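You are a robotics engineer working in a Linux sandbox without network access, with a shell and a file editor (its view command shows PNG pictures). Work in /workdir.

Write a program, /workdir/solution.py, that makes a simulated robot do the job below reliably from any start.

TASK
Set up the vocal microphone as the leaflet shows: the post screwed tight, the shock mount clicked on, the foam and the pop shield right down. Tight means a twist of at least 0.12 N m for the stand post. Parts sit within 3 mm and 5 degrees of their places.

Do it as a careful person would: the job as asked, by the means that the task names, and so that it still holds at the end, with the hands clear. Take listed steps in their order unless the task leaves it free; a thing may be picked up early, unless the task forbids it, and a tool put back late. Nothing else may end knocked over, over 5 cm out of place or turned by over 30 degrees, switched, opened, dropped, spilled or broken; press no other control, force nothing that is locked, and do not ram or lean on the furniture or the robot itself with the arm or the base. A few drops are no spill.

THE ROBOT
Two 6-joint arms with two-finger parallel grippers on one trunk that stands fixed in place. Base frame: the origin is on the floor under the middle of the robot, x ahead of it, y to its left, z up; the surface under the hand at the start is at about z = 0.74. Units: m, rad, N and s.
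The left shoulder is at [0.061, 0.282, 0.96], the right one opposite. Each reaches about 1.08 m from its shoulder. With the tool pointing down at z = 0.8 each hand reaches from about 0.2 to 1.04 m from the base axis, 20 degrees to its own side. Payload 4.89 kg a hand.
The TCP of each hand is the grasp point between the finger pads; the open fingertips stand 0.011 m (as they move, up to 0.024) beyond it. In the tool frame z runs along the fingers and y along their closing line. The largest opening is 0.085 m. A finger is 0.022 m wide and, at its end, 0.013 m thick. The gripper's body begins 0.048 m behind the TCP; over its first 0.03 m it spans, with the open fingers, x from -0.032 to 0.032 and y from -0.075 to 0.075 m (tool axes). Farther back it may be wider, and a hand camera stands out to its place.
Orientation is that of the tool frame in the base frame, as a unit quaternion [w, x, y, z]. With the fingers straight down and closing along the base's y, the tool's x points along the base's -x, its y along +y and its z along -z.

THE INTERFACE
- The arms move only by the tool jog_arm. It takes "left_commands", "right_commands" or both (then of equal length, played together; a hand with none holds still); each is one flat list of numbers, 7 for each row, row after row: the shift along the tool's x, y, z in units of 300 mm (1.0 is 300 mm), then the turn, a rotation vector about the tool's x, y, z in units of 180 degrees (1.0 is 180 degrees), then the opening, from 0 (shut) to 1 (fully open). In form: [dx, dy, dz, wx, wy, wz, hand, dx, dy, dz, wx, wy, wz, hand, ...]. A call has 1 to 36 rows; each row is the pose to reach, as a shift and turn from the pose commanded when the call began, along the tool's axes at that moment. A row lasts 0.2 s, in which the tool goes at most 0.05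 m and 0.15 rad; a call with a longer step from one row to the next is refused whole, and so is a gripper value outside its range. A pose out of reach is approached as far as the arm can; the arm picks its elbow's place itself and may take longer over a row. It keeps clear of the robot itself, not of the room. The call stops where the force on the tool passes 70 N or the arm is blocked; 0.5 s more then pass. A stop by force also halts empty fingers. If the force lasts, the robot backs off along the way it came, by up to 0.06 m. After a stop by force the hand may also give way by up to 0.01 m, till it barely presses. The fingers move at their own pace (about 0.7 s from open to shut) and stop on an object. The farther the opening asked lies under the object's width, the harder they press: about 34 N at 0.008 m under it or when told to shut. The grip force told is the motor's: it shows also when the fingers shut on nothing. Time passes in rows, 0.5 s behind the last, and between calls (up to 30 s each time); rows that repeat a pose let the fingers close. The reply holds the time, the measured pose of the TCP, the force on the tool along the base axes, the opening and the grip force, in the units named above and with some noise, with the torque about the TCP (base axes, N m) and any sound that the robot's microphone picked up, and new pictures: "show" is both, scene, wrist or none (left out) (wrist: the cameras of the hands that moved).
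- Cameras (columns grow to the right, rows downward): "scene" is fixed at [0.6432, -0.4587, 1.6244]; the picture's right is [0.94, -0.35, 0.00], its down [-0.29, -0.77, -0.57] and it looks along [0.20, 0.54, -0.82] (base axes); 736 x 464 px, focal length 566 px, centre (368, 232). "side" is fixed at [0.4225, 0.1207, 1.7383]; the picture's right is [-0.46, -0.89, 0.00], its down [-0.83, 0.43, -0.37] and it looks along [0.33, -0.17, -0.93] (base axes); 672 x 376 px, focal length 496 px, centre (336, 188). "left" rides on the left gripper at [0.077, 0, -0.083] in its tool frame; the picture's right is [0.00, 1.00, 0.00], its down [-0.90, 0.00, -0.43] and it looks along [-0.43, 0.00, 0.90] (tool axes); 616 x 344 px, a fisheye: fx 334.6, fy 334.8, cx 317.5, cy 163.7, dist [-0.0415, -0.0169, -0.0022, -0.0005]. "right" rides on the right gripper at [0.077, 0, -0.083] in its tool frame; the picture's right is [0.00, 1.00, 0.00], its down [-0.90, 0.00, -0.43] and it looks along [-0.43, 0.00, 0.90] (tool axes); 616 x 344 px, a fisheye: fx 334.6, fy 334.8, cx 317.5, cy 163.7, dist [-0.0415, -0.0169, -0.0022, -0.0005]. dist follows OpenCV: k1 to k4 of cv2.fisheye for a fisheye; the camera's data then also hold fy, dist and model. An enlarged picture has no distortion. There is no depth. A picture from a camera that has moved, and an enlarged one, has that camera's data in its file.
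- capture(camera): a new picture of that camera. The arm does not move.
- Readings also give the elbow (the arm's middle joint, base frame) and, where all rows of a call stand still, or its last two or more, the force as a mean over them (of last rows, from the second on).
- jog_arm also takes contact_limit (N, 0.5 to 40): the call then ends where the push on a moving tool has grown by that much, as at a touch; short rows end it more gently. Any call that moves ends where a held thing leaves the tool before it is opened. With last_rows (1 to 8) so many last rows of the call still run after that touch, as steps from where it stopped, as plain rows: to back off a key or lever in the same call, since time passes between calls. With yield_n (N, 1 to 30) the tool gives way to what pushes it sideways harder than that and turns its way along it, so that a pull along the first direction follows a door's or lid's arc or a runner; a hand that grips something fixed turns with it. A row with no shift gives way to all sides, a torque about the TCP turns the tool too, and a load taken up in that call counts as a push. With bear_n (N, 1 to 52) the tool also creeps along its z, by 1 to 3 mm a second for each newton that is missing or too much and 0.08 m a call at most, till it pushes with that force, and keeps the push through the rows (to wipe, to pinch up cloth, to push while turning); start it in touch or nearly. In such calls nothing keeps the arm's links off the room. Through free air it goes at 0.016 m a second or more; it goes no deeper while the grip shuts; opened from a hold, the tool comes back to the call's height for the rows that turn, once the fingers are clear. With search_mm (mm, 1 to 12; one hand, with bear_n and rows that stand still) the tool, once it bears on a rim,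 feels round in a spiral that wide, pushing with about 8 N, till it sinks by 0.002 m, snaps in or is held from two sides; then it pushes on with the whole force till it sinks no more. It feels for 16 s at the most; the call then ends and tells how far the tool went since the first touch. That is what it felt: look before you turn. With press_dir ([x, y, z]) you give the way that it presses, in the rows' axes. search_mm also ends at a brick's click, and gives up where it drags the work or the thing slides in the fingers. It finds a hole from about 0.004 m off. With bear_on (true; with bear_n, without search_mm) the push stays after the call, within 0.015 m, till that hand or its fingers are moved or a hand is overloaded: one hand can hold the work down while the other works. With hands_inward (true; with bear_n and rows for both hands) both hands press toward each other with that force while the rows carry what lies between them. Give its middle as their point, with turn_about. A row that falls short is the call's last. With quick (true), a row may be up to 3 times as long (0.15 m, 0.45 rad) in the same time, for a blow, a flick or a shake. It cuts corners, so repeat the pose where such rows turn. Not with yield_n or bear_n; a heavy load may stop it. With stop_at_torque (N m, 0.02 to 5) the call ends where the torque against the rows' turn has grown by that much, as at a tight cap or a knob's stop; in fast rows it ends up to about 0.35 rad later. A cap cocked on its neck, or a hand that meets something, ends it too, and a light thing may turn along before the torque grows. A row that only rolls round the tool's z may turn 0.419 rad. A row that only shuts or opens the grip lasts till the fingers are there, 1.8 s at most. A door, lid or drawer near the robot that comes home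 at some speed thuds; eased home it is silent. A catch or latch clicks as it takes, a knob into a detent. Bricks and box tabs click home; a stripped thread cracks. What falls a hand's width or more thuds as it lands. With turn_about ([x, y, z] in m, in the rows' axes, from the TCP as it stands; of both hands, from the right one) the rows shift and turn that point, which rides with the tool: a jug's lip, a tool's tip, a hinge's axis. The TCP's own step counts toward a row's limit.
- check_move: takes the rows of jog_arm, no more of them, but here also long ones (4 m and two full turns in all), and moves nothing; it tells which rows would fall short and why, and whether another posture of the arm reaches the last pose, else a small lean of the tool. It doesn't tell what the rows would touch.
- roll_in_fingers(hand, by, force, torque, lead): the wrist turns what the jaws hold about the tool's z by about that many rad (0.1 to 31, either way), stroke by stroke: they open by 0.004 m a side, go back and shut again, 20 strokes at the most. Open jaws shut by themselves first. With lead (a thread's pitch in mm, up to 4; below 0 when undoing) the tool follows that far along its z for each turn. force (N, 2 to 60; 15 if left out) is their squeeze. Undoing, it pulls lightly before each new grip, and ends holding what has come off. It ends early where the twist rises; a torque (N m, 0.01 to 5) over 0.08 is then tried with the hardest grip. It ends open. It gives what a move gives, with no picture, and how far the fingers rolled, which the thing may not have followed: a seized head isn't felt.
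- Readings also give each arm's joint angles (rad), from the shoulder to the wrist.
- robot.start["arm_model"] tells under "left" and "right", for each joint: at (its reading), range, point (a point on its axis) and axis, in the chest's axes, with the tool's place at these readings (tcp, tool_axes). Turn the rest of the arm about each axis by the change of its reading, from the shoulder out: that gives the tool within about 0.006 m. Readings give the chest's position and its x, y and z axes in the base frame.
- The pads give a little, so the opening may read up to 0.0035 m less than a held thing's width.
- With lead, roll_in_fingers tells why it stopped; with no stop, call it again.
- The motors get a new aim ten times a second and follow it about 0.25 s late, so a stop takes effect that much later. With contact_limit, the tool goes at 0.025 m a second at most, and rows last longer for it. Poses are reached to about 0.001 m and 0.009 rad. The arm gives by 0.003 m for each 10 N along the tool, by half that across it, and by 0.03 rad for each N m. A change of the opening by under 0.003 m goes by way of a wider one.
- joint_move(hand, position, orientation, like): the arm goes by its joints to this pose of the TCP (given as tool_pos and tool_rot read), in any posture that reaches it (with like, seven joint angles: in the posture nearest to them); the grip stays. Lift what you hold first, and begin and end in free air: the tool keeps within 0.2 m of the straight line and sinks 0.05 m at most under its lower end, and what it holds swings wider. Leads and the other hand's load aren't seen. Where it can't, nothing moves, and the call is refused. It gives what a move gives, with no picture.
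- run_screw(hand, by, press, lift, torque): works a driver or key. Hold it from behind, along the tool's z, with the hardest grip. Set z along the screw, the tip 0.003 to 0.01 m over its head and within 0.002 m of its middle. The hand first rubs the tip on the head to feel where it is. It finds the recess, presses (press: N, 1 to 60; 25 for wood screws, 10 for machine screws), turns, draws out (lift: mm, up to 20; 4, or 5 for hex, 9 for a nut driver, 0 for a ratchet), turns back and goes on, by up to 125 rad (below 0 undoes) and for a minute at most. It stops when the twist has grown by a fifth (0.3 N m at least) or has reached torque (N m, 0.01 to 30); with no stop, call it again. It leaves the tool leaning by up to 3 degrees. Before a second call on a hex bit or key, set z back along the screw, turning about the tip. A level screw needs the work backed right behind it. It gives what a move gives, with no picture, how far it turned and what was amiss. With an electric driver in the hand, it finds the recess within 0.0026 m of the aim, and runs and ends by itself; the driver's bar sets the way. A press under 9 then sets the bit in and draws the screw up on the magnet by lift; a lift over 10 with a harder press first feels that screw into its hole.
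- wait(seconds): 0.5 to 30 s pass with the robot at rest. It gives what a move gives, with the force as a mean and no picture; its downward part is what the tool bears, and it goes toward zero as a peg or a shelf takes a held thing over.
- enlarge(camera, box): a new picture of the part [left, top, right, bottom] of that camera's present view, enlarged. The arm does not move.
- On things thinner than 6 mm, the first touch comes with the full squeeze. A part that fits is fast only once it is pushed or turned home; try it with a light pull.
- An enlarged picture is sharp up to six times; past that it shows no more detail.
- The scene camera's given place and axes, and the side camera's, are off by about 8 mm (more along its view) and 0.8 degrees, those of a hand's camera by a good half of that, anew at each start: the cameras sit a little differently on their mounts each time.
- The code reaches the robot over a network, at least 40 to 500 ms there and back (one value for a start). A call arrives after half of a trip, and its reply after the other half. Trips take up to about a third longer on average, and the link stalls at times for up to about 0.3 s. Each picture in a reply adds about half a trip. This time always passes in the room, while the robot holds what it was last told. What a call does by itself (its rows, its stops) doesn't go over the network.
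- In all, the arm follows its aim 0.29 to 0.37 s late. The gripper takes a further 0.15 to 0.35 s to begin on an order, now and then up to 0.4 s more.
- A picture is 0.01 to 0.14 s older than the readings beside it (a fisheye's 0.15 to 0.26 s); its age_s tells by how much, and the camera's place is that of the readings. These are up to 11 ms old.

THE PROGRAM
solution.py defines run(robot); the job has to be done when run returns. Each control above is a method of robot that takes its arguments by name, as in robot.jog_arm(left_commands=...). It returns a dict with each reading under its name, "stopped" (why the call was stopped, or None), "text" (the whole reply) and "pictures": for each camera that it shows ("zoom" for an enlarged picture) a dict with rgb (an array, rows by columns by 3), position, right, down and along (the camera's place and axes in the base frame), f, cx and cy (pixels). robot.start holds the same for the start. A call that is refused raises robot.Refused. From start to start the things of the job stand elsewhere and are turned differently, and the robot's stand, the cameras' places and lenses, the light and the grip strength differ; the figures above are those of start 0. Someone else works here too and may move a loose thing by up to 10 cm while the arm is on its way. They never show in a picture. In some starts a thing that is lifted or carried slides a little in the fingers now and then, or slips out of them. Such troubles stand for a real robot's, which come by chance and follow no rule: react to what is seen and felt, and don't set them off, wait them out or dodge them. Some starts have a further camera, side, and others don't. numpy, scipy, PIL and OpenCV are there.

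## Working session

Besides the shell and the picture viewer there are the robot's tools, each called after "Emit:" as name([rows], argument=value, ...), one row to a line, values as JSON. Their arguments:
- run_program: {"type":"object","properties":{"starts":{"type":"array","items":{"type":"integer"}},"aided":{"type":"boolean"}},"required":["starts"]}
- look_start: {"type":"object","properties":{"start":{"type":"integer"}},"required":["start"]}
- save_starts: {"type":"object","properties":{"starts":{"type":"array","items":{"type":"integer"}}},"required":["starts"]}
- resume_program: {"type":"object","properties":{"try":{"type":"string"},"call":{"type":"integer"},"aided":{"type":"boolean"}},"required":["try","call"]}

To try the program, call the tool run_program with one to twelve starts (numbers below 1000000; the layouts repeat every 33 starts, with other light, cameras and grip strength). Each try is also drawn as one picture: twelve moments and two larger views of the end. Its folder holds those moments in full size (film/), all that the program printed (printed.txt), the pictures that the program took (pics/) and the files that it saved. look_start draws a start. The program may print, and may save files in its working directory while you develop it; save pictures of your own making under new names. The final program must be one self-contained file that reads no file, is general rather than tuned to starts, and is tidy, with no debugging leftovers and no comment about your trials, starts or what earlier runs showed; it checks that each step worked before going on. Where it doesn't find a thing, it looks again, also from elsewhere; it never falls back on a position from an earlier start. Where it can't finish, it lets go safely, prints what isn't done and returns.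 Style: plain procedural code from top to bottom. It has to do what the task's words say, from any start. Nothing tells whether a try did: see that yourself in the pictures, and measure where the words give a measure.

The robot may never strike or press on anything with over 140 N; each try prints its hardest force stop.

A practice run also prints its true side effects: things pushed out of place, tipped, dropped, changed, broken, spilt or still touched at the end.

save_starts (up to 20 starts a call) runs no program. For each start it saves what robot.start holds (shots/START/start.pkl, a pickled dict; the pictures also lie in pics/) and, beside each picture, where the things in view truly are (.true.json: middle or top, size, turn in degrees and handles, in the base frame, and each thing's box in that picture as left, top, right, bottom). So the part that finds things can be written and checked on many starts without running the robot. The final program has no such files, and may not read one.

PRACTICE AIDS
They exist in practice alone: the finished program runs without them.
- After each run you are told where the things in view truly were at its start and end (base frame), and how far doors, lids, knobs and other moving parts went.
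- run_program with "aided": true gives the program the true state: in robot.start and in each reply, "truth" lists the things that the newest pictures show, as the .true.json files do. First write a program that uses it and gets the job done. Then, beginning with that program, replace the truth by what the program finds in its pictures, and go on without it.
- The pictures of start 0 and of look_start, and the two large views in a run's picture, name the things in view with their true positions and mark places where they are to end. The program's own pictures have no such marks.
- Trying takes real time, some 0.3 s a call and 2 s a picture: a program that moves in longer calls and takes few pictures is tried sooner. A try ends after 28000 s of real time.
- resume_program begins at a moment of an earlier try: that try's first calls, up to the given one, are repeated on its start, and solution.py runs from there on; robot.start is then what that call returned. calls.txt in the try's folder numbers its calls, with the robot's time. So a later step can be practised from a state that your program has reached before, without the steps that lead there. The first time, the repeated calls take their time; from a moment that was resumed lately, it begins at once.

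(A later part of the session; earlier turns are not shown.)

```bash
cd /workdir; cat > lst.py <<'E'
import json,glob,pickle,sys
for s in range(40):
    T={}
    for f in glob.glob(f'shots/{s}/pics/*.true.json'):
        for t in json.load(open(f))['things']:
            T[t['name']]=t
    d=pickle.load(open(f'shots/{s}/start.pkl','rb'))
    print(s, list(d['pictures']), d['left_tool_pos'], d['right_tool_pos'], d['pictures']['scene']['position'], d['pictures']['scene']['f'])
    for n in ['microphone work board','round stand base','stand post','shock mount','vocal microphone','foam windscreen','pop shield']:
        t=T.get(n)
        print('   ',n[:12].ljust(12), t and (t['centre'],t['size'],t['yaw'],t['tilt'],t['foot_top_z']))
    print('    other', [n for n in T if n not in ['microphone work board','round stand base','stand post','shock mount','vocal microphone','foam windscreen','pop shield']][:30])
E
python3 lst.py | head -330; python3 -c "import cv2,scipy,numpy;print(cv2.__version__,scipy.__version__,numpy.__version__)"; python3 -c "import torch"; python3 -c "import sklearn"; which gcc g++ cc
```

```text
0 ['scene', 'right', 'left', 'side'] [0.5735, 0.2899, 1.0929] [0.5316, -0.1777, 1.0343] [ 0.6432 -0.4587  1.6244] 565.8
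    microphone w ([0.74, 0.055, 0.757], [0.36, 0.35, 0.034], -90.0, 0, [0.74, 0.773])
    round stand  ([0.661, 0.019, 0.769], [0.14, 0.14, 0.034], 12.0, 0, [0.752, 0.786])
    stand post   ([0.604, -0.14, 0.778], [0.022, 0.022, 0.076], -29.0, 0, [0.74, 0.815])
    shock mount  ([0.778, -0.17, 0.766], [0.059, 0.058, 0.052], -79.0, 0, [0.74, 0.792])
    vocal microp ([0.89, -0.209, 0.762], [0.038, 0.038, 0.125], 3.0, 87, [0.732, 0.792])
    foam windscr ([0.868, 0.301, 0.768], [0.056, 0.056, 0.068], 171.0, 90, [0.729, 0.807])
    pop shield   ([0.8, 0.201, 0.864], [0.013, 0.08, 0.224], -90.0, 1, [0.752, 0.976])
    other ['synthesiser tuning knob', 'synthesiser speed knob', 'desk synthesiser', 'synthesiser brightness knob', 'blue patch plug', 'purple patch plug', 'yellow patch plug']
1 ['scene', 'right', 'left', 'side'] [0.6364, 0.2833, 1.03] [0.5419, -0.1425, 1.0946] [ 0.5168 -0.5697  1.4516] 637.4
    microphone w ([0.74, 0.055, 0.757], [0.36, 0.35, 0.034], -90.0, 0, [0.74, 0.773])
    round stand  ([0.64, 0.147, 0.769], [0.14, 0.14, 0.034], -65.0, 0, [0.752, 0.786])
    stand post   ([0.679, -0.145, 0.778], [0.022, 0.022, 0.076], -165.0, 0, [0.74, 0.815])
    shock mount  ([0.745, -0.056, 0.778], [0.059, 0.058, 0.052], -152.0, 0, [0.752, 0.804])
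    vocal microp ([0.848, -0.013, 0.814], [0.038, 0.038, 0.125], -92.0, 0, [0.752, 0.877])
    foam windscr ([0.801, 0.1, 0.786], [0.056, 0.056, 0.068], 135.0, 0, [0.752, 0.82])
    pop shield   ([0.8, 0.201, 0.864], [0.013, 0.08, 0.224], -90.0, 1, [0.752, 0.976])
    other ['synthesiser tuning knob', 'synthesiser speed knob', 'desk synthesiser', 'synthesiser brightness knob']
2 ['scene', 'right', 'left', 'side'] [0.6683, 0.4188, 1.0736] [0.5471, -0.1212, 1.0827] [0.1998 0.7292 1.342 ] 637.4
    microphone w ([0.726, 0.114, 0.757], [0.36, 0.35, 0.034], -90.0, 0, [0.74, 0.773])
    round stand  ([0.598, 0.162, 0.769], [0.14, 0.14, 0.034], -14.0, 0, [0.752, 0.786])
    stand post   ([0.619, 0.046, 0.79], [0.022, 0.022, 0.076], -19.0, 0, [0.752, 0.827])
    shock mount  ([0.729, -0.094, 0.766], [0.059, 0.058, 0.052], -76.0, 0, [0.74, 0.792])
    vocal microp ([0.877, 0.062, 0.814], [0.038, 0.038, 0.125], 122.0, 0, [0.752, 0.877])
    foam windscr ([0.842, -0.101, 0.78], [0.056, 0.056, 0.068], -63.0, 13, [0.738, 0.821])
    pop shield   ([0.787, 0.26, 0.864], [0.013, 0.08, 0.224], -90.0, 1, [0.752, 0.976])
    other ['synthesiser tuning knob', 'synthesiser speed knob', 'desk synthesiser', 'synthesiser brightness knob', 'blue patch plug', 'purple patch plug']
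3 ['scene', 'right', 'left', 'side'] [0.6322, 0.3884, 0.9973] [0.5585, -0.047, 1.0407] [ 0.5165 -0.3966  1.4588] 626.9
    microphone w ([0.782, 0.162, 0.757], [0.36, 0.35, 0.034], -89.0, 0, [0.74, 0.773])
    round stand  ([0.753, 0.215, 0.769], [0.14, 0.14, 0.034], 179.0, 0, [0.752, 0.786])
    stand post   ([0.75, -0.051, 0.778], [0.022, 0.022, 0.076], 12.0, 0, [0.74, 0.815])
    shock mount  ([0.826, 0.096, 0.778], [0.059, 0.058, 0.052], -77.0, 0, [0.752, 0.804])
    vocal microp ([0.937, 0.027, 0.814], [0.038, 0.038, 0.125], -7.0, 0, [0.752, 0.877])
    foam windscr ([0.798, 0.371, 0.774], [0.056, 0.056, 0.068], -118.0, 0, [0.74, 0.808])
    pop shield   ([0.84, 0.31, 0.864], [0.013, 0.08, 0.224], -89.0, 1, [0.752, 0.976])
    other ['synthesiser tuning knob', 'synthesiser speed knob', 'desk synthesiser', 'synthesiser brightness knob', 'blue patch plug']
4 ['scene', 'right', 'left', 'side'] [0.5737, 0.2488, 1.0085] [0.5223, -0.2035, 1.0458] [ 0.6895 -0.6077  1.4969] 628.1
    microphone w ([0.748, 0.049, 0.757], [0.36, 0.35, 0.034], -94.0, 0, [0.74, 0.773])
    round stand  ([0.625, 0.136, 0.769], [0.14, 0.14, 0.034], 136.0, 0, [0.752, 0.786])
    stand post   ([0.695, -0.14, 0.778], [0.022, 0.022, 0.076], -64.0, 0, [0.74, 0.815])
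    shock mount  ([0.755, -0.074, 0.778], [0.059, 0.058, 0.052], 32.0, 0, [0.752, 0.804])
    vocal microp ([0.98, -0.083, 0.759], [0.038, 0.038, 0.125], 73.0, 90, [0.738, 0.78])
    foam windscr ([0.593, -0.091, 0.786], [0.056, 0.056, 0.068], -109.0, 0, [0.752, 0.82])
    pop shield   ([0.818, 0.191, 0.864], [0.013, 0.08, 0.224], -94.0, 1, [0.752, 0.976])
    other ['synthesiser tuning knob', 'synthesiser speed knob', 'desk synthesiser', 'synthesiser brightness knob', 'blue patch plug', 'purple patch plug', 'synthesiser loudness knob']
5 ['scene', 'right', 'left', 'side'] [0.6134, 0.2587, 1.0749] [0.6101, -0.1772, 1.066] [0.4026 0.6982 1.485 ] 637.4
    microphone w ([0.785, 0.085, 0.757], [0.36, 0.35, 0.034], -90.0, 0, [0.74, 0.773])
    round stand  ([0.694, 0.067, 0.769], [0.14, 0.14, 0.034], 178.0, 0, [0.752, 0.786])
    stand post   ([0.594, 0.017, 0.778], [0.022, 0.022, 0.076], 158.0, 0, [0.74, 0.815])
    shock mount  ([0.762, -0.117, 0.766], [0.059, 0.058, 0.052], -101.0, 0, [0.74, 0.792])
    vocal microp ([0.896, 0.029, 0.814], [0.038, 0.038, 0.125], 115.0, 0, [0.752, 0.877])
    foam windscr ([0.899, 0.134, 0.786], [0.056, 0.056, 0.068], -111.0, 0, [0.752, 0.82])
    pop shield   ([0.845, 0.232, 0.864], [0.013, 0.08, 0.224], -90.0, 1, [0.752, 0.976])
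    other ['synthesiser tuning knob', 'synthesiser speed knob', 'desk synthesiser', 'synthesiser brightness knob', 'blue patch plug', 'synthesiser loudness knob', 'purple patch plug']
6 ['scene', 'right', 'left', 'side'] [0.6628, 0.2795, 1.0128] [0.5551, -0.2293, 1.0797] [ 1.1209 -0.5053  1.4128] 575.1
    microphone w ([0.809, 0.034, 0.757], [0.36, 0.35, 0.034], -90.0, 0, [0.74, 0.773])
    round stand  ([0.689, 0.084, 0.769], [0.14, 0.14, 0.034], 12.0, 0, [0.752, 0.786])
    stand post   ([0.666, -0.087, 0.79], [0.022, 0.022, 0.076], -109.0, 0, [0.752, 0.827])
    shock mount  ([0.791, -0.128, 0.778], [0.059, 0.058, 0.052], 111.0, 0, [0.752, 0.804])
    vocal microp ([0.952, -0.041, 0.814], [0.038, 0.038, 0.125], 100.0, 0, [0.752, 0.877])
    foam windscr ([0.88, 0.084, 0.786], [0.056, 0.056, 0.068], -18.0, 0, [0.752, 0.82])
    pop shield   ([0.868, 0.181, 0.864], [0.013, 0.08, 0.224], -90.0, 1, [0.752, 0.976])
    other ['synthesiser tuning knob', 'synthesiser speed knob', 'desk synthesiser', 'synthesiser brightness knob']
7 ['scene', 'right', 'left', 'side'] [0.4986, 0.3802, 1.0775] [0.5498, -0.1089, 1.0362] [0.5141 0.7532 1.4835] 637.4
    microphone w None
    round stand  ([0.632, 0.26, 0.769], [0.14, 0.14, 0.034], 171.0, 0, [0.752, 0.786])
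    stand post   ([0.594, 0.037, 0.79], [0.022, 0.022, 0.076], -149.0, 0, [0.752, 0.827])
    shock mount  ([0.743, -0.043, 0.766], [0.059, 0.058, 0.052], -174.0, 0, [0.74, 0.792])
    vocal microp ([0.909, 0.065, 0.814], [0.038, 0.038, 0.125], 94.0, 0, [0.752, 0.877])
    foam windscr ([0.645, 0.116, 0.786], [0.056, 0.056, 0.068], -79.0, 0, [0.752, 0.82])
    pop shield   ([0.792, 0.302, 0.864], [0.013, 0.08, 0.224], -88.0, 1, [0.752, 0.976])
    other ['synthesiser tuning knob', 'synthesiser speed knob', 'desk synthesiser', 'synthesiser brightness knob', 'blue patch plug', 'purple patch plug', 'synthesiser loudness knob', 'yellow patch plug']
8 ['scene', 'right', 'left', 'side'] [0.5667, 0.362, 1.0926] [0.6025, -0.1907, 1.0372] [0.8742 0.6243 1.5746] 568.9
    microphone w None
    round stand  ([0.681, 0.123, 0.769], [0.14, 0.14, 0.034], 176.0, 0, [0.752, 0.786])
    stand post   ([0.666, 0.025, 0.79], [0.022, 0.022, 0.076], 75.0, 0, [0.752, 0.827])
    shock mount  ([0.748, -0.097, 0.766], [0.059, 0.058, 0.052], -113.0, 0, [0.74, 0.792])
    vocal microp ([0.898, -0.03, 0.814], [0.038, 0.038, 0.125], 56.0, 0, [0.752, 0.877])
    foam windscr ([0.877, 0.166, 0.786], [0.056, 0.056, 0.068], -14.0, 0, [0.752, 0.82])
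    pop shield   ([0.807, 0.265, 0.864], [0.013, 0.08, 0.224], -92.0, 1, [0.752, 0.976])
    other ['synthesiser tuning knob', 'synthesiser speed knob', 'desk synthesiser', 'synthesiser brightness knob', 'blue patch plug', 'purple patch plug', 'synthesiser loudness knob', 'yellow patch plug']
9 ['scene', 'right', 'left', 'side'] [0.5359, 0.2798, 1.0688] [0.5769, -0.2227, 1.092] [0.5975 0.6671 1.5174] 637.4
    microphone w ([0.742, -0.002, 0.757], [0.36, 0.35, 0.034], -95.0, 0, [0.74, 0.773])
    round stand  ([0.65, 0.121, 0.769], [0.14, 0.14, 0.034], -95.0, 0, [0.752, 0.786])
    stand post   ([0.619, -0.185, 0.778], [0.022, 0.022, 0.076], 157.0, 0, [0.74, 0.815])
    shock mount  ([0.701, -0.208, 0.766], [0.059, 0.058, 0.052], 123.0, 0, [0.74, 0.792])
    vocal microp ([0.812, -0.209, 0.802], [0.038, 0.038, 0.125], 3.0, 0, [0.74, 0.865])
    foam windscr ([0.778, 0.016, 0.786], [0.056, 0.056, 0.068], -147.0, 0, [0.752, 0.82])
    pop shield   ([0.814, 0.139, 0.864], [0.013, 0.08, 0.224], -95.0, 1, [0.752, 0.976])
    other ['synthesiser tuning knob', 'synthesiser speed knob', 'desk synthesiser', 'synthesiser brightness knob', 'blue patch plug', 'purple patch plug']
10 ['scene', 'right', 'left', 'side'] [0.6962, 0.3643, 0.9995] [0.7136, -0.3444, 1.0119] [1.0416 0.6221 1.4487] 637.4
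    microphone w None
    round stand  ([0.672, 0.02, 0.769], [0.14, 0.14, 0.034], 164.0, 0, [0.752, 0.786])
    stand post   ([0.731, -0.175, 0.79], [0.022, 0.022, 0.076], -38.0, 0, [0.752, 0.827])
    shock mount  ([0.816, -0.263, 0.778], [0.059, 0.058, 0.052], 171.0, 0, [0.752, 0.804])
    vocal microp ([0.907, -0.241, 0.814], [0.038, 0.038, 0.125], 176.0, 0, [0.752, 0.877])
    foam windscr ([0.83, 0.143, 0.774], [0.056, 0.056, 0.068], -24.0, 0, [0.74, 0.808])
    pop shield   ([0.837, 0.051, 0.864], [0.013, 0.08, 0.224], -90.0, 1, [0.752, 0.976])
    other ['synthesiser tuning knob', 'synthesiser speed knob', 'red t-shirt', 'blue patch plug', 'desk synthesiser', 'purple patch plug', 'synthesiser brightness knob', 'yellow patch plug']
11 ['scene', 'right', 'left', 'side'] [0.685, 0.2713, 1.0581] [0.589, -0.338, 1.0579] [0.985  0.3746 1.5902] 492.9
    microphone w None
    round stand  ([0.817, -0.013, 0.769], [0.14, 0.14, 0.034], -2.0, 0, [0.752, 0.786])
    stand post   ([0.69, -0.244, 0.778], [0.022, 0.022, 0.076], 30.0, 0, [0.74, 0.815])
    shock mount  ([0.758, -0.25, 0.766], [0.059, 0.058, 0.052], 139.0, 0, [0.74, 0.792])
    vocal microp ([0.965, -0.202, 0.797], [0.038, 0.038, 0.125], -164.0, 43, [0.736, 0.858])
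    foam windscr ([0.778, 0.197, 0.774], [0.056, 0.056, 0.068], 15.0, 0, [0.74, 0.808])
    pop shield   ([0.79, 0.104, 0.864], [0.013, 0.08, 0.224], -89.0, 1, [0.752, 0.976])
    other ['synthesiser tuning knob', 'synthesiser speed knob', 'desk synthesiser', 'synthesiser brightness knob', 'blue patch plug', 'synthesiser loudness knob', 'purple patch plug', 'yellow patch plug']
12 ['scene', 'right', 'left', 'side'] [0.6035, 0.4762, 1.0873] [0.5555, -0.0741, 1.056] [ 1.012  -0.5096  1.832 ] 637.4
    microphone w ([0.736, 0.123, 0.757], [0.36, 0.35, 0.034], -90.0, 0, [0.74, 0.773])
    round stand  ([0.639, 0.207, 0.769], [0.14, 0.14, 0.034], 141.0, 0, [0.752, 0.786])
    stand post   ([0.608, 0.043, 0.79], [0.022, 0.022, 0.076], -122.0, 0, [0.752, 0.827])
    shock mount  ([0.704, -0.124, 0.766], [0.059, 0.058, 0.052], 158.0, 0, [0.74, 0.792])
    vocal microp ([0.822, -0.042, 0.814], [0.038, 0.038, 0.125], 15.0, 0, [0.752, 0.877])
    foam windscr ([0.808, 0.124, 0.786], [0.056, 0.056, 0.068], 113.0, 0, [0.752, 0.82])
    pop shield   ([0.797, 0.27, 0.864], [0.013, 0.08, 0.224], -90.0, 1, [0.752, 0.976])
    other ['synthesiser tuning knob', 'synthesiser speed knob', 'desk synthesiser', 'blue patch plug', 'synthesiser brightness knob', 'purple patch plug', 'red t-shirt']
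13 ['scene', 'right', 'left', 'side'] [0.6671, 0.2918, 1.0086] [0.5617, -0.2275, 0.9952] [ 0.5535 -0.6373  1.4323] 637.4
    microphone w ([0.74, 0.055, 0.757], [0.36, 0.35, 0.034], -90.0, 0, [0.74, 0.773])
    round stand  ([0.645, 0.061, 0.769], [0.14, 0.14, 0.034], 61.0, 0, [0.752, 0.786])
    stand post   ([0.695, -0.167, 0.778], [0.022, 0.022, 0.076], -145.0, 0, [0.74, 0.815])
    shock mount  ([0.774, -0.122, 0.778], [0.059, 0.058, 0.052], 0.0, 0, [0.752, 0.804])
    vocal microp ([0.892, -0.221, 0.762], [0.038, 0.038, 0.125], 2.0, 90, [0.74, 0.784])
    foam windscr ([0.859, 0.094, 0.786], [0.056, 0.056, 0.068], 7.0, 0, [0.752, 0.82])
    pop shield   ([0.8, 0.201, 0.864], [0.013, 0.08, 0.224], -90.0, 1, [0.752, 0.976])
    other ['synthesiser tuning knob', 'synthesiser speed knob', 'desk synthesiser', 'synthesiser brightness knob', 'blue patch plug', 'purple patch plug', 'synthesiser loudness knob']
14 ['scene', 'right', 'left', 'side'] [0.5953, 0.2267, 1.0258] [0.6857, -0.3291, 1.0069] [0.7457 0.5437 1.5493] 637.4
    microphone w None
    round stand  ([0.838, 0.029, 0.769], [0.14, 0.14, 0.034], 178.0, 0, [0.752, 0.786])
    stand post   ([0.702, -0.215, 0.778], [0.022, 0.022, 0.076], -164.0, 0, [0.74, 0.815])
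    shock mount  ([0.785, -0.146, 0.778], [0.059, 0.058, 0.052], -55.0, 0, [0.752, 0.804])
    vocal microp ([0.959, -0.156, 0.814], [0.038, 0.038, 0.125], -34.0, 0, [0.752, 0.877])
    foam windscr ([0.88, -0.209, 0.774], [0.056, 0.056, 0.068], 179.0, 0, [0.74, 0.808])
    pop shield   ([0.894, 0.159, 0.864], [0.013, 0.08, 0.224], -91.0, 1, [0.752, 0.976])
    other ['synthesiser tuning knob', 'synthesiser speed knob', 'desk synthesiser', 'synthesiser brightness knob', 'synthesiser loudness knob', 'purple patch plug', 'blue patch plug', 'yellow patch plug']
15 ['scene', 'right', 'left', 'side'] [0.5512, 0.2946, 1.098] [0.6761, -0.233, 1.0164] [0.4905 1.0216 1.713 ] 637.4
    microphone w None
    round stand  ([0.767, 0.127, 0.769], [0.14, 0.14, 0.034], 104.0, 0, [0.752, 0.786])
    stand post   ([0.667, -0.103, 0.778], [0.022, 0.022, 0.076], -151.0, 0, [0.74, 0.815])
    shock mount  ([0.769, -0.046, 0.778], [0.059, 0.058, 0.052], -109.0, 0, [0.752, 0.804])
    vocal microp ([0.882, -0.071, 0.814], [0.038, 0.038, 0.125], -35.0, 0, [0.752, 0.877])
    foam windscr ([0.947, 0.036, 0.786], [0.056, 0.056, 0.068], -164.0, 0, [0.752, 0.82])
    pop shield   ([0.85, 0.251, 0.864], [0.013, 0.08, 0.224], -90.0, 1, [0.752, 0.976])
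    other ['synthesiser tuning knob', 'synthesiser speed knob', 'desk synthesiser', 'synthesiser brightness knob', 'synthesiser loudness knob', 'purple patch plug', 'blue patch plug', 'yellow patch plug']
16 ['scene', 'right', 'left', 'side'] [0.5279, 0.2893, 0.9999] [0.6009, -0.1604, 1.0803] [0.5851 0.7549 1.4134] 637.4
    microphone w ([0.79, 0.105, 0.757], [0.36, 0.35, 0.034], -90.0, 0, [0.74, 0.773])
    round stand  ([0.714, 0.26, 0.769], [0.14, 0.14, 0.034], 84.0, 0, [0.752, 0.786])
    stand post   ([0.66, -0.112, 0.778], [0.022, 0.022, 0.076], -96.0, 0, [0.74, 0.815])
    shock mount  ([0.818, -0.07, 0.778], [0.059, 0.058, 0.052], 82.0, 0, [0.752, 0.804])
< truncated lines 150-180 >
...siser tuning knob', 'red t-shirt']
20 ['scene', 'right', 'left', 'side'] [0.6035, 0.3815, 1.0228] [0.6114, -0.2043, 1.0118] [0.9587 0.8204 1.8865] 637.4
    microphone w None
    round stand  ([0.649, 0.099, 0.769], [0.14, 0.14, 0.034], -16.0, 0, [0.752, 0.786])
    stand post   ([0.567, -0.063, 0.778], [0.022, 0.022, 0.076], -21.0, 0, [0.74, 0.815])
    shock mount  ([0.729, -0.055, 0.778], [0.059, 0.058, 0.052], 60.0, 0, [0.752, 0.804])
    vocal microp ([0.889, 0.028, 0.814], [0.038, 0.038, 0.125], 71.0, 0, [0.752, 0.877])
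    foam windscr ([0.796, 0.307, 0.774], [0.056, 0.056, 0.068], 35.0, 0, [0.74, 0.808])
    pop shield   ([0.819, 0.244, 0.864], [0.013, 0.08, 0.224], -91.0, 1, [0.752, 0.976])
    other ['synthesiser tuning knob', 'synthesiser speed knob', 'desk synthesiser', 'synthesiser brightness knob', 'blue patch plug', 'purple patch plug', 'synthesiser loudness knob', 'yellow patch plug']
21 ['scene', 'right', 'left', 'side'] [0.6369, 0.4963, 1.0292] [0.6058, -0.1513, 1.0291] [0.2492 1.4742 1.7527] 637.4
    microphone w None
    round stand  ([0.661, 0.185, 0.769], [0.14, 0.14, 0.034], -26.0, 0, [0.752, 0.786])
    stand post   ([0.597, -0.014, 0.778], [0.022, 0.022, 0.076], 126.0, 0, [0.74, 0.815])
    shock mount  ([0.771, -0.121, 0.763], [0.059, 0.058, 0.052], -83.0, 61, [0.719, 0.806])
    vocal microp ([0.907, 0.013, 0.814], [0.038, 0.038, 0.125], 59.0, 0, [0.752, 0.877])
    foam windscr ([0.874, 0.181, 0.786], [0.056, 0.056, 0.068], 107.0, 0, [0.752, 0.82])
    pop shield   ([0.85, 0.251, 0.864], [0.013, 0.08, 0.224], -90.0, 1, [0.752, 0.976])
    other ['synthesiser tuning knob', 'synthesiser speed knob', 'desk synthesiser', 'synthesiser brightness knob', 'red t-shirt', 'blue patch plug', 'purple patch plug', 'synthesiser loudness knob']
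22 ['scene', 'right', 'left', 'side'] [0.5253, 0.1956, 1.0645] [0.6644, -0.3478, 1.0263] [0.7333 0.6492 1.3786] 628.4
    microphone w None
    round stand  ([0.667, 0.084, 0.769], [0.14, 0.14, 0.034], 176.0, 0, [0.752, 0.786])
    stand post   ([0.62, -0.222, 0.778], [0.022, 0.022, 0.076], -60.0, 0, [0.74, 0.815])
    shock mount  ([0.688, -0.127, 0.778], [0.059, 0.058, 0.052], -55.0, 0, [0.752, 0.804])
    vocal microp ([0.967, -0.122, 0.795], [0.038, 0.038, 0.125], 17.0, 47, [0.735, 0.855])
    foam windscr ([0.839, -0.084, 0.786], [0.056, 0.056, 0.068], -71.0, 0, [0.752, 0.82])
    pop shield   ([0.797, 0.16, 0.864], [0.013, 0.08, 0.224], -91.0, 1, [0.752, 0.976])
    other ['synthesiser tuning knob', 'synthesiser speed knob', 'synthesiser brightness knob', 'desk synthesiser', 'synthesiser loudness knob', 'purple patch plug', 'yellow patch plug', 'blue patch plug']
23 ['scene', 'right', 'left', 'side'] [0.5743, 0.3052, 0.999] [0.5535, -0.0893, 1.0078] [ 0.86   -0.4411  1.4792] 619.9
    microphone w ([0.739, 0.086, 0.757], [0.36, 0.35, 0.034], -90.0, 0, [0.74, 0.773])
    round stand  ([0.638, 0.094, 0.769], [0.14, 0.14, 0.034], 77.0, 0, [0.752, 0.786])
    stand post   ([0.659, -0.069, 0.79], [0.022, 0.022, 0.076], -79.0, 0, [0.752, 0.827])
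    shock mount  ([0.777, -0.026, 0.778], [0.059, 0.058, 0.052], -109.0, 0, [0.752, 0.804])
    vocal microp ([0.91, -0.021, 0.814], [0.038, 0.038, 0.125], 88.0, 0, [0.752, 0.877])
    foam windscr ([0.817, 0.302, 0.774], [0.056, 0.056, 0.068], -74.0, 0, [0.74, 0.808])
    pop shield   ([0.798, 0.233, 0.864], [0.013, 0.08, 0.224], -90.0, 1, [0.752, 0.976])
    other ['synthesiser tuning knob', 'synthesiser speed knob', 'desk synthesiser', 'blue patch plug', 'synthesiser brightness knob', 'purple patch plug', 'yellow patch plug']
24 ['scene', 'right', 'left', 'side'] [0.5457, 0.1287, 0.9996] [0.6206, -0.2837, 1.0851] [ 0.6388 -0.7418  1.3851] 637.4
    microphone w ([0.847, -0.048, 0.757], [0.36, 0.35, 0.034], -87.0, 0, [0.74, 0.773])
    round stand  ([0.722, -0.054, 0.769], [0.14, 0.14, 0.034], 58.0, 0, [0.752, 0.786])
    stand post   ([0.751, -0.272, 0.778], [0.022, 0.022, 0.076], 166.0, 0, [0.74, 0.815])
    shock mount  ([0.866, -0.205, 0.778], [0.059, 0.058, 0.052], -163.0, 0, [0.752, 0.804])
    vocal microp ([0.971, -0.243, 0.802], [0.038, 0.038, 0.125], 148.0, 0, [0.74, 0.865])
    foam windscr ([0.791, 0.106, 0.786], [0.056, 0.056, 0.068], -51.0, 0, [0.752, 0.82])
    pop shield   ([0.899, 0.102, 0.864], [0.013, 0.08, 0.224], -87.0, 1, [0.752, 0.976])
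    other ['synthesiser tuning knob', 'synthesiser speed knob', 'desk synthesiser', 'synthesiser brightness knob']
25 ['scene', 'right', 'left', 'side'] [0.5918, 0.3031, 1.076] [0.6322, -0.254, 1.0771] [0.2029 0.9411 1.5458] 637.4
    microphone w None
    round stand  ([0.618, 0.053, 0.769], [0.14, 0.14, 0.034], -123.0, 0, [0.752, 0.786])
    stand post   ([0.617, -0.201, 0.778], [0.022, 0.022, 0.076], 0.0, 0, [0.74, 0.815])
    shock mount  ([0.693, -0.201, 0.763], [0.059, 0.058, 0.052], -158.0, 61, [0.719, 0.806])
    vocal microp ([0.829, -0.066, 0.814], [0.038, 0.038, 0.125], -173.0, 0, [0.752, 0.877])
    foam windscr ([0.837, 0.048, 0.786], [0.056, 0.056, 0.068], -117.0, 0, [0.752, 0.82])
    pop shield   ([0.8, 0.151, 0.864], [0.013, 0.08, 0.224], -90.0, 1, [0.752, 0.976])
    other ['synthesiser tuning knob', 'synthesiser speed knob', 'desk synthesiser', 'synthesiser brightness knob', 'blue patch plug', 'purple patch plug', 'yellow patch plug', 'synthesiser loudness knob']
26 ['scene', 'right', 'left', 'side'] [0.715, 0.3268, 1.0006] [0.6637, -0.2989, 0.993] [ 0.3187 -0.4285  1.598 ] 637.4
    microphone w None
    round stand  ([0.777, 0.08, 0.769], [0.14, 0.14, 0.034], -41.0, 0, [0.752, 0.786])
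    stand post   ([0.575, -0.051, 0.79], [0.022, 0.022, 0.076], -97.0, 0, [0.752, 0.827])
    shock mount  ([0.728, -0.065, 0.778], [0.059, 0.058, 0.052], -91.0, 0, [0.752, 0.804])
    vocal microp ([0.828, -0.105, 0.814], [0.038, 0.038, 0.125], 115.0, 0, [0.752, 0.877])
    foam windscr ([0.633, -0.061, 0.786], [0.056, 0.056, 0.068], -8.0, 0, [0.752, 0.82])
    pop shield   ([0.801, 0.216, 0.864], [0.013, 0.08, 0.224], -91.0, 1, [0.752, 0.976])
    other ['synthesiser tuning knob', 'synthesiser speed knob', 'synthesiser brightness knob', 'desk synthesiser', 'synthesiser loudness knob', 'purple patch plug', 'yellow patch plug', 'blue patch plug']
27 ['scene', 'right', 'left', 'side'] [0.5436, 0.1377, 1.0327] [0.6548, -0.366, 1.0012] [ 0.0595 -0.5692  1.3601] 637.4
    microphone w None
    round stand  ([0.637, 0.063, 0.769], [0.14, 0.14, 0.034], -121.0, 0, [0.752, 0.786])
    stand post   ([0.61, -0.167, 0.79], [0.022, 0.022, 0.076], -14.0, 0, [0.752, 0.827])
    shock mount  ([0.735, -0.219, 0.766], [0.059, 0.058, 0.052], 16.0, 0, [0.74, 0.792])
    vocal microp ([0.913, -0.066, 0.814], [0.038, 0.038, 0.125], 135.0, 0, [0.752, 0.877])
    foam windscr ([0.68, -0.128, 0.786], [0.056, 0.056, 0.068], 120.0, 0, [0.752, 0.82])
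    pop shield   ([0.8, 0.152, 0.864], [0.013, 0.08, 0.224], -90.0, 1, [0.752, 0.976])
    other ['synthesiser tuning knob', 'synthesiser speed knob', 'synthesiser brightness knob', 'desk synthesiser', 'synthesiser loudness knob', 'purple patch plug', 'yellow patch plug', 'blue patch plug']
28 ['scene', 'right', 'left', 'side'] [0.5189, 0.2121, 1.0072] [0.5363, -0.1637, 1.0045] [0.6558 0.6367 1.521 ] 637.4
    microphone w ([0.804, 0.03, 0.757], [0.36, 0.35, 0.034], -85.0, 0, [0.74, 0.773])
    round stand  ([0.696, 0.084, 0.769], [0.14, 0.14, 0.034], 95.0, 0, [0.752, 0.786])
    stand post   ([0.698, -0.225, 0.778], [0.022, 0.022, 0.076], 139.0, 0, [0.74, 0.815])
    shock mount  ([0.83, -0.137, 0.778], [0.059, 0.058, 0.052], 168.0, 0, [0.752, 0.804])
    vocal microp ([0.885, -0.203, 0.802], [0.038, 0.038, 0.125], 174.0, 0, [0.74, 0.865])
    foam windscr ([0.918, 0.128, 0.786], [0.056, 0.056, 0.068], -9.0, 0, [0.752, 0.82])
    pop shield   ([0.852, 0.182, 0.864], [0.013, 0.08, 0.224], -85.0, 1, [0.752, 0.976])
    other ['synthesiser tuning knob', 'synthesiser speed knob', 'desk synthesiser', 'blue patch plug', 'synthesiser brightness knob']
29 ['scene', 'right', 'left', 'side'] [0.5576, 0.2514, 1.0298] [0.5257, -0.1946, 0.9939] [ 0.8996 -0.4487  1.6199] 637.4
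    microphone w ([0.79, 0.105, 0.757], [0.36, 0.35, 0.034], -90.0, 0, [0.74, 0.773])
    round stand  ([0.659, 0.053, 0.769], [0.14, 0.14, 0.034], 93.0, 0, [0.752, 0.786])
    stand post   ([0.614, -0.098, 0.778], [0.022, 0.022, 0.076], -23.0, 0, [0.74, 0.815])
    shock mount  ([0.701, -0.09, 0.766], [0.059, 0.058, 0.052], 143.0, 0, [0.74, 0.792])
    vocal microp ([0.891, 0.06, 0.814], [0.038, 0.038, 0.125], -172.0, 0, [0.752, 0.877])
    foam windscr ([0.918, -0.101, 0.78], [0.056, 0.056, 0.068], -102.0, 16, [0.739, 0.822])
    pop shield   ([0.85, 0.251, 0.864], [0.013, 0.08, 0.224], -90.0, 1, [0.752, 0.976])
    other ['synthesiser tuning knob', 'synthesiser speed knob', 'desk synthesiser', 'synthesiser brightness knob', 'synthesiser loudness knob', 'blue patch plug', 'purple patch plug']
30 ['scene', 'right', 'left', 'side'] [0.624, 0.3176, 1.0778] [0.5411, -0.1454, 1.0984] [ 0.4577 -0.7991  1.6496] 637.4
    microphone w ([0.749, 0.125, 0.757], [0.36, 0.35, 0.034], -88.0, 0, [0.74, 0.773])
    round stand  ([0.647, 0.173, 0.769], [0.14, 0.14, 0.034], 173.0, 0, [0.752, 0.786])
    stand post   ([0.673, 0.0, 0.79], [0.022, 0.022, 0.076], 102.0, 0, [0.752, 0.827])
    shock mount  ([0.768, -0.002, 0.778], [0.059, 0.058, 0.052], 23.0, 0, [0.752, 0.804])
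    vocal microp ([0.908, -0.03, 0.814], [0.038, 0.038, 0.125], -80.0, 0, [0.752, 0.877])
    foam windscr ([0.765, -0.121, 0.774], [0.056, 0.056, 0.068], 85.0, 0, [0.74, 0.808])
    pop shield   ([0.804, 0.274, 0.864], [0.013, 0.08, 0.224], -88.0, 1, [0.752, 0.976])
    other ['synthesiser tuning knob', 'synthesiser speed knob', 'desk synthesiser', 'synthesiser brightness knob']
31 ['scene', 'right', 'left', 'side'] [0.623, 0.3106, 1.0147] [0.5416, -0.1449, 1.0497] [0.8629 0.6    1.5318] 544.8
    microphone w ([0.74, 0.062, 0.757], [0.36, 0.35, 0.034], -87.0, 0, [0.74, 0.773])
    round stand  ([0.613, 0.159, 0.769], [0.14, 0.14, 0.034], 14.0, 0, [0.752, 0.786])
    stand post   ([0.669, -0.166, 0.778], [0.022, 0.022, 0.076], 113.0, 0, [0.74, 0.815])
    shock mount  ([0.735, -0.147, 0.763], [0.059, 0.058, 0.052], -36.0, 60, [0.715, 0.811])
    vocal microp ([0.899, -0.203, 0.762], [0.038, 0.038, 0.125], -1.0, 87, [0.739, 0.785])
    foam windscr ([0.751, 0.061, 0.786], [0.056, 0.056, 0.068], 32.0, 0, [0.752, 0.82])
    pop shield   ([0.793, 0.212, 0.864], [0.013, 0.08, 0.224], -87.0, 1, [0.752, 0.976])
    other ['synthesiser tuning knob', 'synthesiser speed knob', 'desk synthesiser', 'blue patch plug', 'synthesiser brightness knob', 'purple patch plug']
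32 ['scene', 'right', 'left', 'side'] [0.6098, 0.2036, 1.0919] [0.6948, -0.2228, 1.0111] [0.2562 0.8625 1.6644] 637.4
    microphone w ([0.731, -0.007, 0.757], [0.36, 0.35, 0.034], -91.0, 0, [0.74, 0.773])
    round stand  ([0.607, 0.016, 0.769], [0.14, 0.14, 0.034], 113.0, 0, [0.752, 0.786])
    stand post   ([0.579, -0.121, 0.79], [0.022, 0.022, 0.076], -133.0, 0, [0.752, 0.827])
    shock mount  ([0.71, -0.21, 0.766], [0.059, 0.058, 0.052], -118.0, 0, [0.74, 0.792])
    vocal microp ([0.812, -0.167, 0.814], [0.038, 0.038, 0.125], 46.0, 0, [0.752, 0.877])
    foam windscr ([0.886, 0.143, 0.786], [0.056, 0.056, 0.068], 142.0, 0, [0.752, 0.82])
    pop shield   ([0.794, 0.138, 0.864], [0.013, 0.08, 0.224], -91.0, 1, [0.752, 0.976])
    other ['synthesiser tuning knob', 'synthesiser speed knob', 'blue patch plug', 'purple patch plug', 'desk synthesiser', 'synthesiser brightness knob', 'yellow patch plug']
33 ['scene', 'right', 'left', 'side'] [0.5248, 0.1974, 1.0428] [0.5253, -0.1956, 1.1009] [ 0.6657 -0.5601  1.5398] 534.4
    microphone w ([0.74, 0.055, 0.757], [0.36, 0.35, 0.034], -90.0, 0, [0.74, 0.773])
    round stand  ([0.661, 0.019, 0.769], [0.14, 0.14, 0.034], 12.0, 0, [0.752, 0.786])
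    stand post   ([0.604, -0.14, 0.778], [0.022, 0.022, 0.076], -29.0, 0, [0.74, 0.815])
    shock mount  ([0.778, -0.17, 0.766], [0.059, 0.058, 0.052], -79.0, 0, [0.74, 0.792])
    vocal microp ([0.89, -0.209, 0.762], [0.038, 0.038, 0.125], 3.0, 87, [0.732, 0.792])
    foam windscr ([0.868, 0.301, 0.768], [0.056, 0.056, 0.068], 171.0, 90, [0.729, 0.807])
    pop shield   ([0.8, 0.201, 0.864], [0.013, 0.08, 0.224], -90.0, 1, [0.752, 0.976])
    other ['synthesiser tuning knob', 'synthesiser speed knob', 'desk synthesiser', 'synthesiser brightness knob']
34 ['scene', 'right', 'left', 'side'] [0.6392, 0.425, 1.0705] [0.6437, -0.2619, 1.0893] [0.0675 0.9006 1.5095] 637.4
    microphone w None
    round stand  ([0.64, 0.147, 0.769], [0.14, 0.14, 0.034], -65.0, 0, [0.752, 0.786])
    stand post   ([0.679, -0.145, 0.778], [0.022, 0.022, 0.076], -165.0, 0, [0.74, 0.815])
    shock mount  ([0.745, -0.056, 0.778], [0.059, 0.058, 0.052], -152.0, 0, [0.752, 0.804])
    vocal microp ([0.848, -0.013, 0.814], [0.038, 0.038, 0.125], -92.0, 0, [0.752, 0.877])
    foam windscr ([0.801, 0.1, 0.786], [0.056, 0.056, 0.068], 135.0, 0, [0.752, 0.82])
    pop shield   ([0.8, 0.201, 0.864], [0.013, 0.08, 0.224], -90.0, 1, [0.752, 0.976])
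    other ['synthesiser tuning knob', 'synthesiser speed knob', 'synthesiser brightness knob', 'desk synthesiser', 'synthesiser loudness knob', 'purple patch plug', 'blue patch plug', 'yellow patch plug']
35 ['scene', 'right', 'left', 'side'] [0.613, 0.399, 1.0725] [0.6206, -0.1768, 1.0336] [ 0.9814 -0.6281  1.8246] 637.4
    microphone w None
    round stand  ([0.598, 0.162, 0.769], [0.14, 0.14, 0.034], -14.0, 0, [0.752, 0.786])
    stand post   ([0.619, 0.046, 0.79], [0.022, 0.022, 0.076], -19.0, 0, [0.752, 0.827])
    shock mount  ([0.729, -0.094, 0.766], [0.059, 0.058, 0.052], -76.0, 0, [0.74, 0.792])
    vocal microp ([0.877, 0.062, 0.814], [0.038, 0.038, 0.125], 122.0, 0, [0.752, 0.877])
    foam windscr ([0.842, -0.101, 0.78], [0.056, 0.056, 0.068], -63.0, 13, [0.738, 0.821])
    pop shield   ([0.787, 0.26, 0.864], [0.013, 0.08, 0.224], -90.0, 1, [0.752, 0.976])
    other ['synthesiser tuning knob', 'synthesiser speed knob', 'desk synthesiser', 'synthesiser brightness knob', 'blue patch plug', 'purple patch plug', 'yellow patch plug', 'synthesiser loudness knob']
36 ['scene', 'right', 'left', 'side'] [0.5883, 0.5374, 1.0282] [0.5451, -0.1307, 1.0681] [ 0.5454 -0.3173  1.5819] 620.0
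    microphone w None
    round stand  ([0.753, 0.215, 0.769], [0.14, 0.14, 0.034], 179.0, 0, [0.752, 0.786])
    stand post   ([0.75, -0.051, 0.778], [0.022, 0.022, 0.076], 12.0, 0, [0.74, 0.815])
    shock mount  ([0.826, 0.096, 0.778], [0.059, 0.058, 0.052], -77.0, 0, [0.752, 0.804])
    vocal microp ([0.937, 0.027, 0.814], [0.038, 0.038, 0.125], -7.0, 0, [0.752, 0.877])
4.12.0 1.16.1 2.3.5Exception ignored on flushing sys.stdout:
BrokenPipeError: [Errno 32] Broken pipe
Traceback (most recent call last):
  File "<string>", line 1, in <module>
    import torch
ModuleNotFoundError: No module named 'torch'
Traceback (most recent call last):
  File "<string>", line 1, in <module>
    import sklearn
ModuleNotFoundError: No module named 'sklearn'
which: no gcc in (/usr/local/sbin:/usr/local/bin:/usr/sbin:/usr/bin:/sbin:/bin)
which: no g++ in (/usr/local/sbin:/usr/local/bin:/usr/sbin:/usr/bin:/sbin:/bin)
which: no cc in (/usr/local/sbin:/usr/local/bin:/usr/sbin:/usr/bin:/sbin:/bin)
```

```bash
cd /workdir; cat > lst.py <<'E'
import json,glob,pickle,sys
def truth(s):
    T={}
    for f in glob.glob(f'shots/{s}/pics/*.true.json'):
        for t in json.load(open(f))['things']:
            T[t['name']]=t
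    return T
if __name__=='__main__':
  for s in range(33):
    T=truth(s)
    o=f'{s:2d} '
    for n in ['round stand base','stand post','shock mount','vocal microphone','foam windscreen','pop shield']:
        t=T.get(n)
        o+= '%.2f %5.2f %.3f t%3d|'%(*t['centre'],t['tilt']) if t else 'None|'
    print(o)
E
python3 lst.py
cat > solution.py <<'E'
import numpy as np
from PIL import Image
def run(robot):
    r=robot.enlarge(camera='scene',box=[370,30,640,320])
    print(r['text'])
    print({k:v for k,v in r['pictures']['zoom'].items() if k!='rgb'}, r['pictures']['zoom']['rgb'].shape)
    for b in ([410,50,530,170],[470,110,620,260],[375,130,500,260],[450,200,570,320],[225,255,335,345],[270,105,370,215],[345,325,490,415],[235,365,295,415]):
        robot.enlarge(camera='scene',box=b)
    robot.enlarge(camera='side',box=[80,0,330,200])
E
```

```text
 0 0.66  0.02 0.769 t  0|0.60 -0.14 0.778 t  0|0.78 -0.17 0.766 t  0|0.89 -0.21 0.762 t 87|0.87  0.30 0.768 t 90|0.80  0.20 0.864 t  1|
 1 0.64  0.15 0.769 t  0|0.68 -0.14 0.778 t  0|0.74 -0.06 0.778 t  0|0.85 -0.01 0.814 t  0|0.80  0.10 0.786 t  0|0.80  0.20 0.864 t  1|
 2 0.60  0.16 0.769 t  0|0.62  0.05 0.790 t  0|0.73 -0.09 0.766 t  0|0.88  0.06 0.814 t  0|0.84 -0.10 0.780 t 13|0.79  0.26 0.864 t  1|
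 3 0.75  0.21 0.769 t  0|0.75 -0.05 0.778 t  0|0.83  0.10 0.778 t  0|0.94  0.03 0.814 t  0|0.80  0.37 0.774 t  0|0.84  0.31 0.864 t  1|
 4 0.62  0.14 0.769 t  0|0.69 -0.14 0.778 t  0|0.76 -0.07 0.778 t  0|0.98 -0.08 0.759 t 90|0.59 -0.09 0.786 t  0|0.82  0.19 0.864 t  1|
 5 0.69  0.07 0.769 t  0|0.59  0.02 0.778 t  0|0.76 -0.12 0.766 t  0|0.90  0.03 0.814 t  0|0.90  0.13 0.786 t  0|0.84  0.23 0.864 t  1|
 6 0.69  0.08 0.769 t  0|0.67 -0.09 0.790 t  0|0.79 -0.13 0.778 t  0|0.95 -0.04 0.814 t  0|0.88  0.08 0.786 t  0|0.87  0.18 0.864 t  1|
 7 0.63  0.26 0.769 t  0|0.59  0.04 0.790 t  0|0.74 -0.04 0.766 t  0|0.91  0.07 0.814 t  0|0.65  0.12 0.786 t  0|0.79  0.30 0.864 t  1|
 8 0.68  0.12 0.769 t  0|0.67  0.03 0.790 t  0|0.75 -0.10 0.766 t  0|0.90 -0.03 0.814 t  0|0.88  0.17 0.786 t  0|0.81  0.27 0.864 t  1|
 9 0.65  0.12 0.769 t  0|0.62 -0.18 0.778 t  0|0.70 -0.21 0.766 t  0|0.81 -0.21 0.802 t  0|0.78  0.02 0.786 t  0|0.81  0.14 0.864 t  1|
10 0.67  0.02 0.769 t  0|0.73 -0.17 0.790 t  0|0.82 -0.26 0.778 t  0|0.91 -0.24 0.814 t  0|0.83  0.14 0.774 t  0|0.84  0.05 0.864 t  1|
11 0.82 -0.01 0.769 t  0|0.69 -0.24 0.778 t  0|0.76 -0.25 0.766 t  0|0.96 -0.20 0.797 t 43|0.78  0.20 0.774 t  0|0.79  0.10 0.864 t  1|
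12 0.64  0.21 0.769 t  0|0.61  0.04 0.790 t  0|0.70 -0.12 0.766 t  0|0.82 -0.04 0.814 t  0|0.81  0.12 0.786 t  0|0.80  0.27 0.864 t  1|
13 0.65  0.06 0.769 t  0|0.69 -0.17 0.778 t  0|0.77 -0.12 0.778 t  0|0.89 -0.22 0.762 t 90|0.86  0.09 0.786 t  0|0.80  0.20 0.864 t  1|
14 0.84  0.03 0.769 t  0|0.70 -0.21 0.778 t  0|0.79 -0.15 0.778 t  0|0.96 -0.16 0.814 t  0|0.88 -0.21 0.774 t  0|0.89  0.16 0.864 t  1|
15 0.77  0.13 0.769 t  0|0.67 -0.10 0.778 t  0|0.77 -0.05 0.778 t  0|0.88 -0.07 0.814 t  0|0.95  0.04 0.786 t  0|0.85  0.25 0.864 t  1|
16 0.71  0.26 0.769 t  0|0.66 -0.11 0.778 t  0|0.82 -0.07 0.778 t  0|0.95 -0.16 0.762 t 89|0.86  0.02 0.786 t  0|0.85  0.25 0.864 t  1|
17 0.71  0.05 0.769 t  0|0.62 -0.16 0.778 t  0|0.69 -0.14 0.766 t  0|0.88 -0.03 0.814 t  0|0.89  0.11 0.786 t  0|0.80  0.20 0.864 t  1|
18 0.64  0.09 0.769 t  0|0.67 -0.21 0.778 t  0|0.71 -0.11 0.778 t  0|0.89 -0.03 0.814 t  0|0.89  0.12 0.786 t  0|0.79  0.19 0.864 t  1|
19 0.62  0.09 0.769 t  0|0.57 -0.06 0.790 t  0|0.72 -0.17 0.778 t  0|0.81 -0.08 0.814 t  0|0.79  0.23 0.774 t  0|0.80  0.15 0.864 t  1|
20 0.65  0.10 0.769 t  0|0.57 -0.06 0.778 t  0|0.73 -0.06 0.778 t  0|0.89  0.03 0.814 t  0|0.80  0.31 0.774 t  0|0.82  0.24 0.864 t  1|
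21 0.66  0.18 0.769 t  0|0.60 -0.01 0.778 t  0|0.77 -0.12 0.763 t 61|0.91  0.01 0.814 t  0|0.87  0.18 0.786 t  0|0.85  0.25 0.864 t  1|
22 0.67  0.08 0.769 t  0|0.62 -0.22 0.778 t  0|0.69 -0.13 0.778 t  0|0.97 -0.12 0.795 t 47|0.84 -0.08 0.786 t  0|0.80  0.16 0.864 t  1|
23 0.64  0.09 0.769 t  0|0.66 -0.07 0.790 t  0|0.78 -0.03 0.778 t  0|0.91 -0.02 0.814 t  0|0.82  0.30 0.774 t  0|0.80  0.23 0.864 t  1|
24 0.72 -0.05 0.769 t  0|0.75 -0.27 0.778 t  0|0.87 -0.20 0.778 t  0|0.97 -0.24 0.802 t  0|0.79  0.11 0.786 t  0|0.90  0.10 0.864 t  1|
25 0.62  0.05 0.769 t  0|0.62 -0.20 0.778 t  0|0.69 -0.20 0.763 t 61|0.83 -0.07 0.814 t  0|0.84  0.05 0.786 t  0|0.80  0.15 0.864 t  1|
26 0.78  0.08 0.769 t  0|0.57 -0.05 0.790 t  0|0.73 -0.07 0.778 t  0|0.83 -0.10 0.814 t  0|0.63 -0.06 0.786 t  0|0.80  0.22 0.864 t  1|
27 0.64  0.06 0.769 t  0|0.61 -0.17 0.790 t  0|0.73 -0.22 0.766 t  0|0.91 -0.07 0.814 t  0|0.68 -0.13 0.786 t  0|0.80  0.15 0.864 t  1|
28 0.70  0.08 0.769 t  0|0.70 -0.23 0.778 t  0|0.83 -0.14 0.778 t  0|0.89 -0.20 0.802 t  0|0.92  0.13 0.786 t  0|0.85  0.18 0.864 t  1|
29 0.66  0.05 0.769 t  0|0.61 -0.10 0.778 t  0|0.70 -0.09 0.766 t  0|0.89  0.06 0.814 t  0|0.92 -0.10 0.780 t 16|0.85  0.25 0.864 t  1|
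30 0.65  0.17 0.769 t  0|0.67  0.00 0.790 t  0|0.77 -0.00 0.778 t  0|0.91 -0.03 0.814 t  0|0.77 -0.12 0.774 t  0|0.80  0.27 0.864 t  1|
31 0.61  0.16 0.769 t  0|0.67 -0.17 0.778 t  0|0.73 -0.15 0.763 t 60|0.90 -0.20 0.762 t 87|0.75  0.06 0.786 t  0|0.79  0.21 0.864 t  1|
32 0.61  0.02 0.769 t  0|0.58 -0.12 0.790 t  0|0.71 -0.21 0.766 t  0|0.81 -0.17 0.814 t  0|0.89  0.14 0.786 t  0|0.79  0.14 0.864 t  1|
```

Emit:
run_program(starts=[0])

```text
start 0: the program ran to its end; ended at 3 s after 10 calls; force stops 0; side effects: none; picture: runs/003_start0/film.png
truly, at the start (base frame, m): round stand base middle [0.661, 0.019, 0.769], turned 12.0 degrees; vocal microphone middle [0.89, -0.209, 0.762], turned 3.0 degrees; foam windscreen middle [0.868, 0.301, 0.768], turned 171.0 degrees; pop shield middle [0.8, 0.201, 0.864], turned -90.0 degrees; stand post middle [0.604, -0.14, 0.778], turned -29.0 degrees; shock mount middle [0.778, -0.17, 0.766], turned -79.0 degrees; synthesiser tuning knob middle [0.725, -0.287, 0.803], turned to -0.0 degrees (shut -135.0, open 135.0); synthesiser speed knob middle [0.725, -0.359, 0.803], turned to -0.0 degrees (shut -135.0, open 135.0); desk synthesiser middle [0.673, -0.395, 0.769], turned -90.0 degrees; synthesiser brightness knob middle [0.725, -0.431, 0.803], turned to -0.0 degrees (shut -135.0, open 135.0); blue patch plug middle [0.837, -0.217, 0.747], turned -85.0 degrees; purple patch plug middle [0.826, -0.273, 0.746], turned -93.0 degrees; blue patch plug middle [0.836, -0.241, 0.746], turned -91.0 degrees; microphone work board middle [0.74, 0.055, 0.757], turned -90.0 degrees; purple patch plug middle [0.826, -0.307, 0.746], turned -90.0 degrees; yellow patch plug middle [0.826, -0.343, 0.746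], turned -90.0 degrees
truly, at the end (base frame, m): round stand base middle [0.661, 0.019, 0.769], turned 12.0 degrees; vocal microphone middle [0.89, -0.209, 0.762], turned 3.0 degrees; foam windscreen middle [0.868, 0.301, 0.768], turned 171.0 degrees; pop shield middle [0.8, 0.201, 0.864], turned -90.0 degrees; stand post middle [0.604, -0.14, 0.778], turned -29.0 degrees; shock mount middle [0.778, -0.17, 0.766], turned -79.0 degrees; synthesiser tuning knob middle [0.725, -0.287, 0.803], turned to -0.0 degrees (shut -135.0, open 135.0); synthesiser speed knob middle [0.725, -0.359, 0.803], turned to -0.0 degrees (shut -135.0, open 135.0); desk synthesiser middle [0.673, -0.395, 0.769], turned -90.0 degrees; synthesiser brightness knob middle [0.725, -0.431, 0.803], turned to -0.0 degrees (shut -135.0, open 135.0); blue patch plug middle [0.837, -0.217, 0.747], turned -85.0 degrees; purple patch plug middle [0.826, -0.273, 0.746], turned -93.0 degrees; blue patch plug middle [0.836, -0.241, 0.746], turned -91.0 degrees; microphone work board middle [0.74, 0.055, 0.757], turned -90.0 degrees; purple patch plug middle [0.826, -0.307, 0.746], turned -90.0 degrees; yellow patch plug middle [0.826, -0.343, 0.746], turned -90.0 degrees
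truly, parts that move: synthesiser tuning knob turns from -135 (shut) to 135 (open) degrees: -0 at the start, -0 to -0 on the way, -0 at the end; synthesiser speed knob turns from -135 (shut) to 135 (open) degrees: -0 at the start, -0 to -0 on the way, -0 at the end; synthesiser brightness knob turns from -135 (shut) to 135 (open) degrees: -0 at the start, -0 to -0 on the way, -0 at the end
1.60 times; it has an f, cx and cy of its own
{'position': array([ 0.6432, -0.4587,  1.6244]), 'right': array([ 0.937 , -0.3493,  0.    ]), 'down': array([-0.2867, -0.7688, -0.5716]), 'along': array([ 0.1997,  0.5356, -0.8205]), 'f': 905.2, 'cx': 148.8, 'cy': 323.2, 'age_s': 0.03} (464, 736, 3)
```

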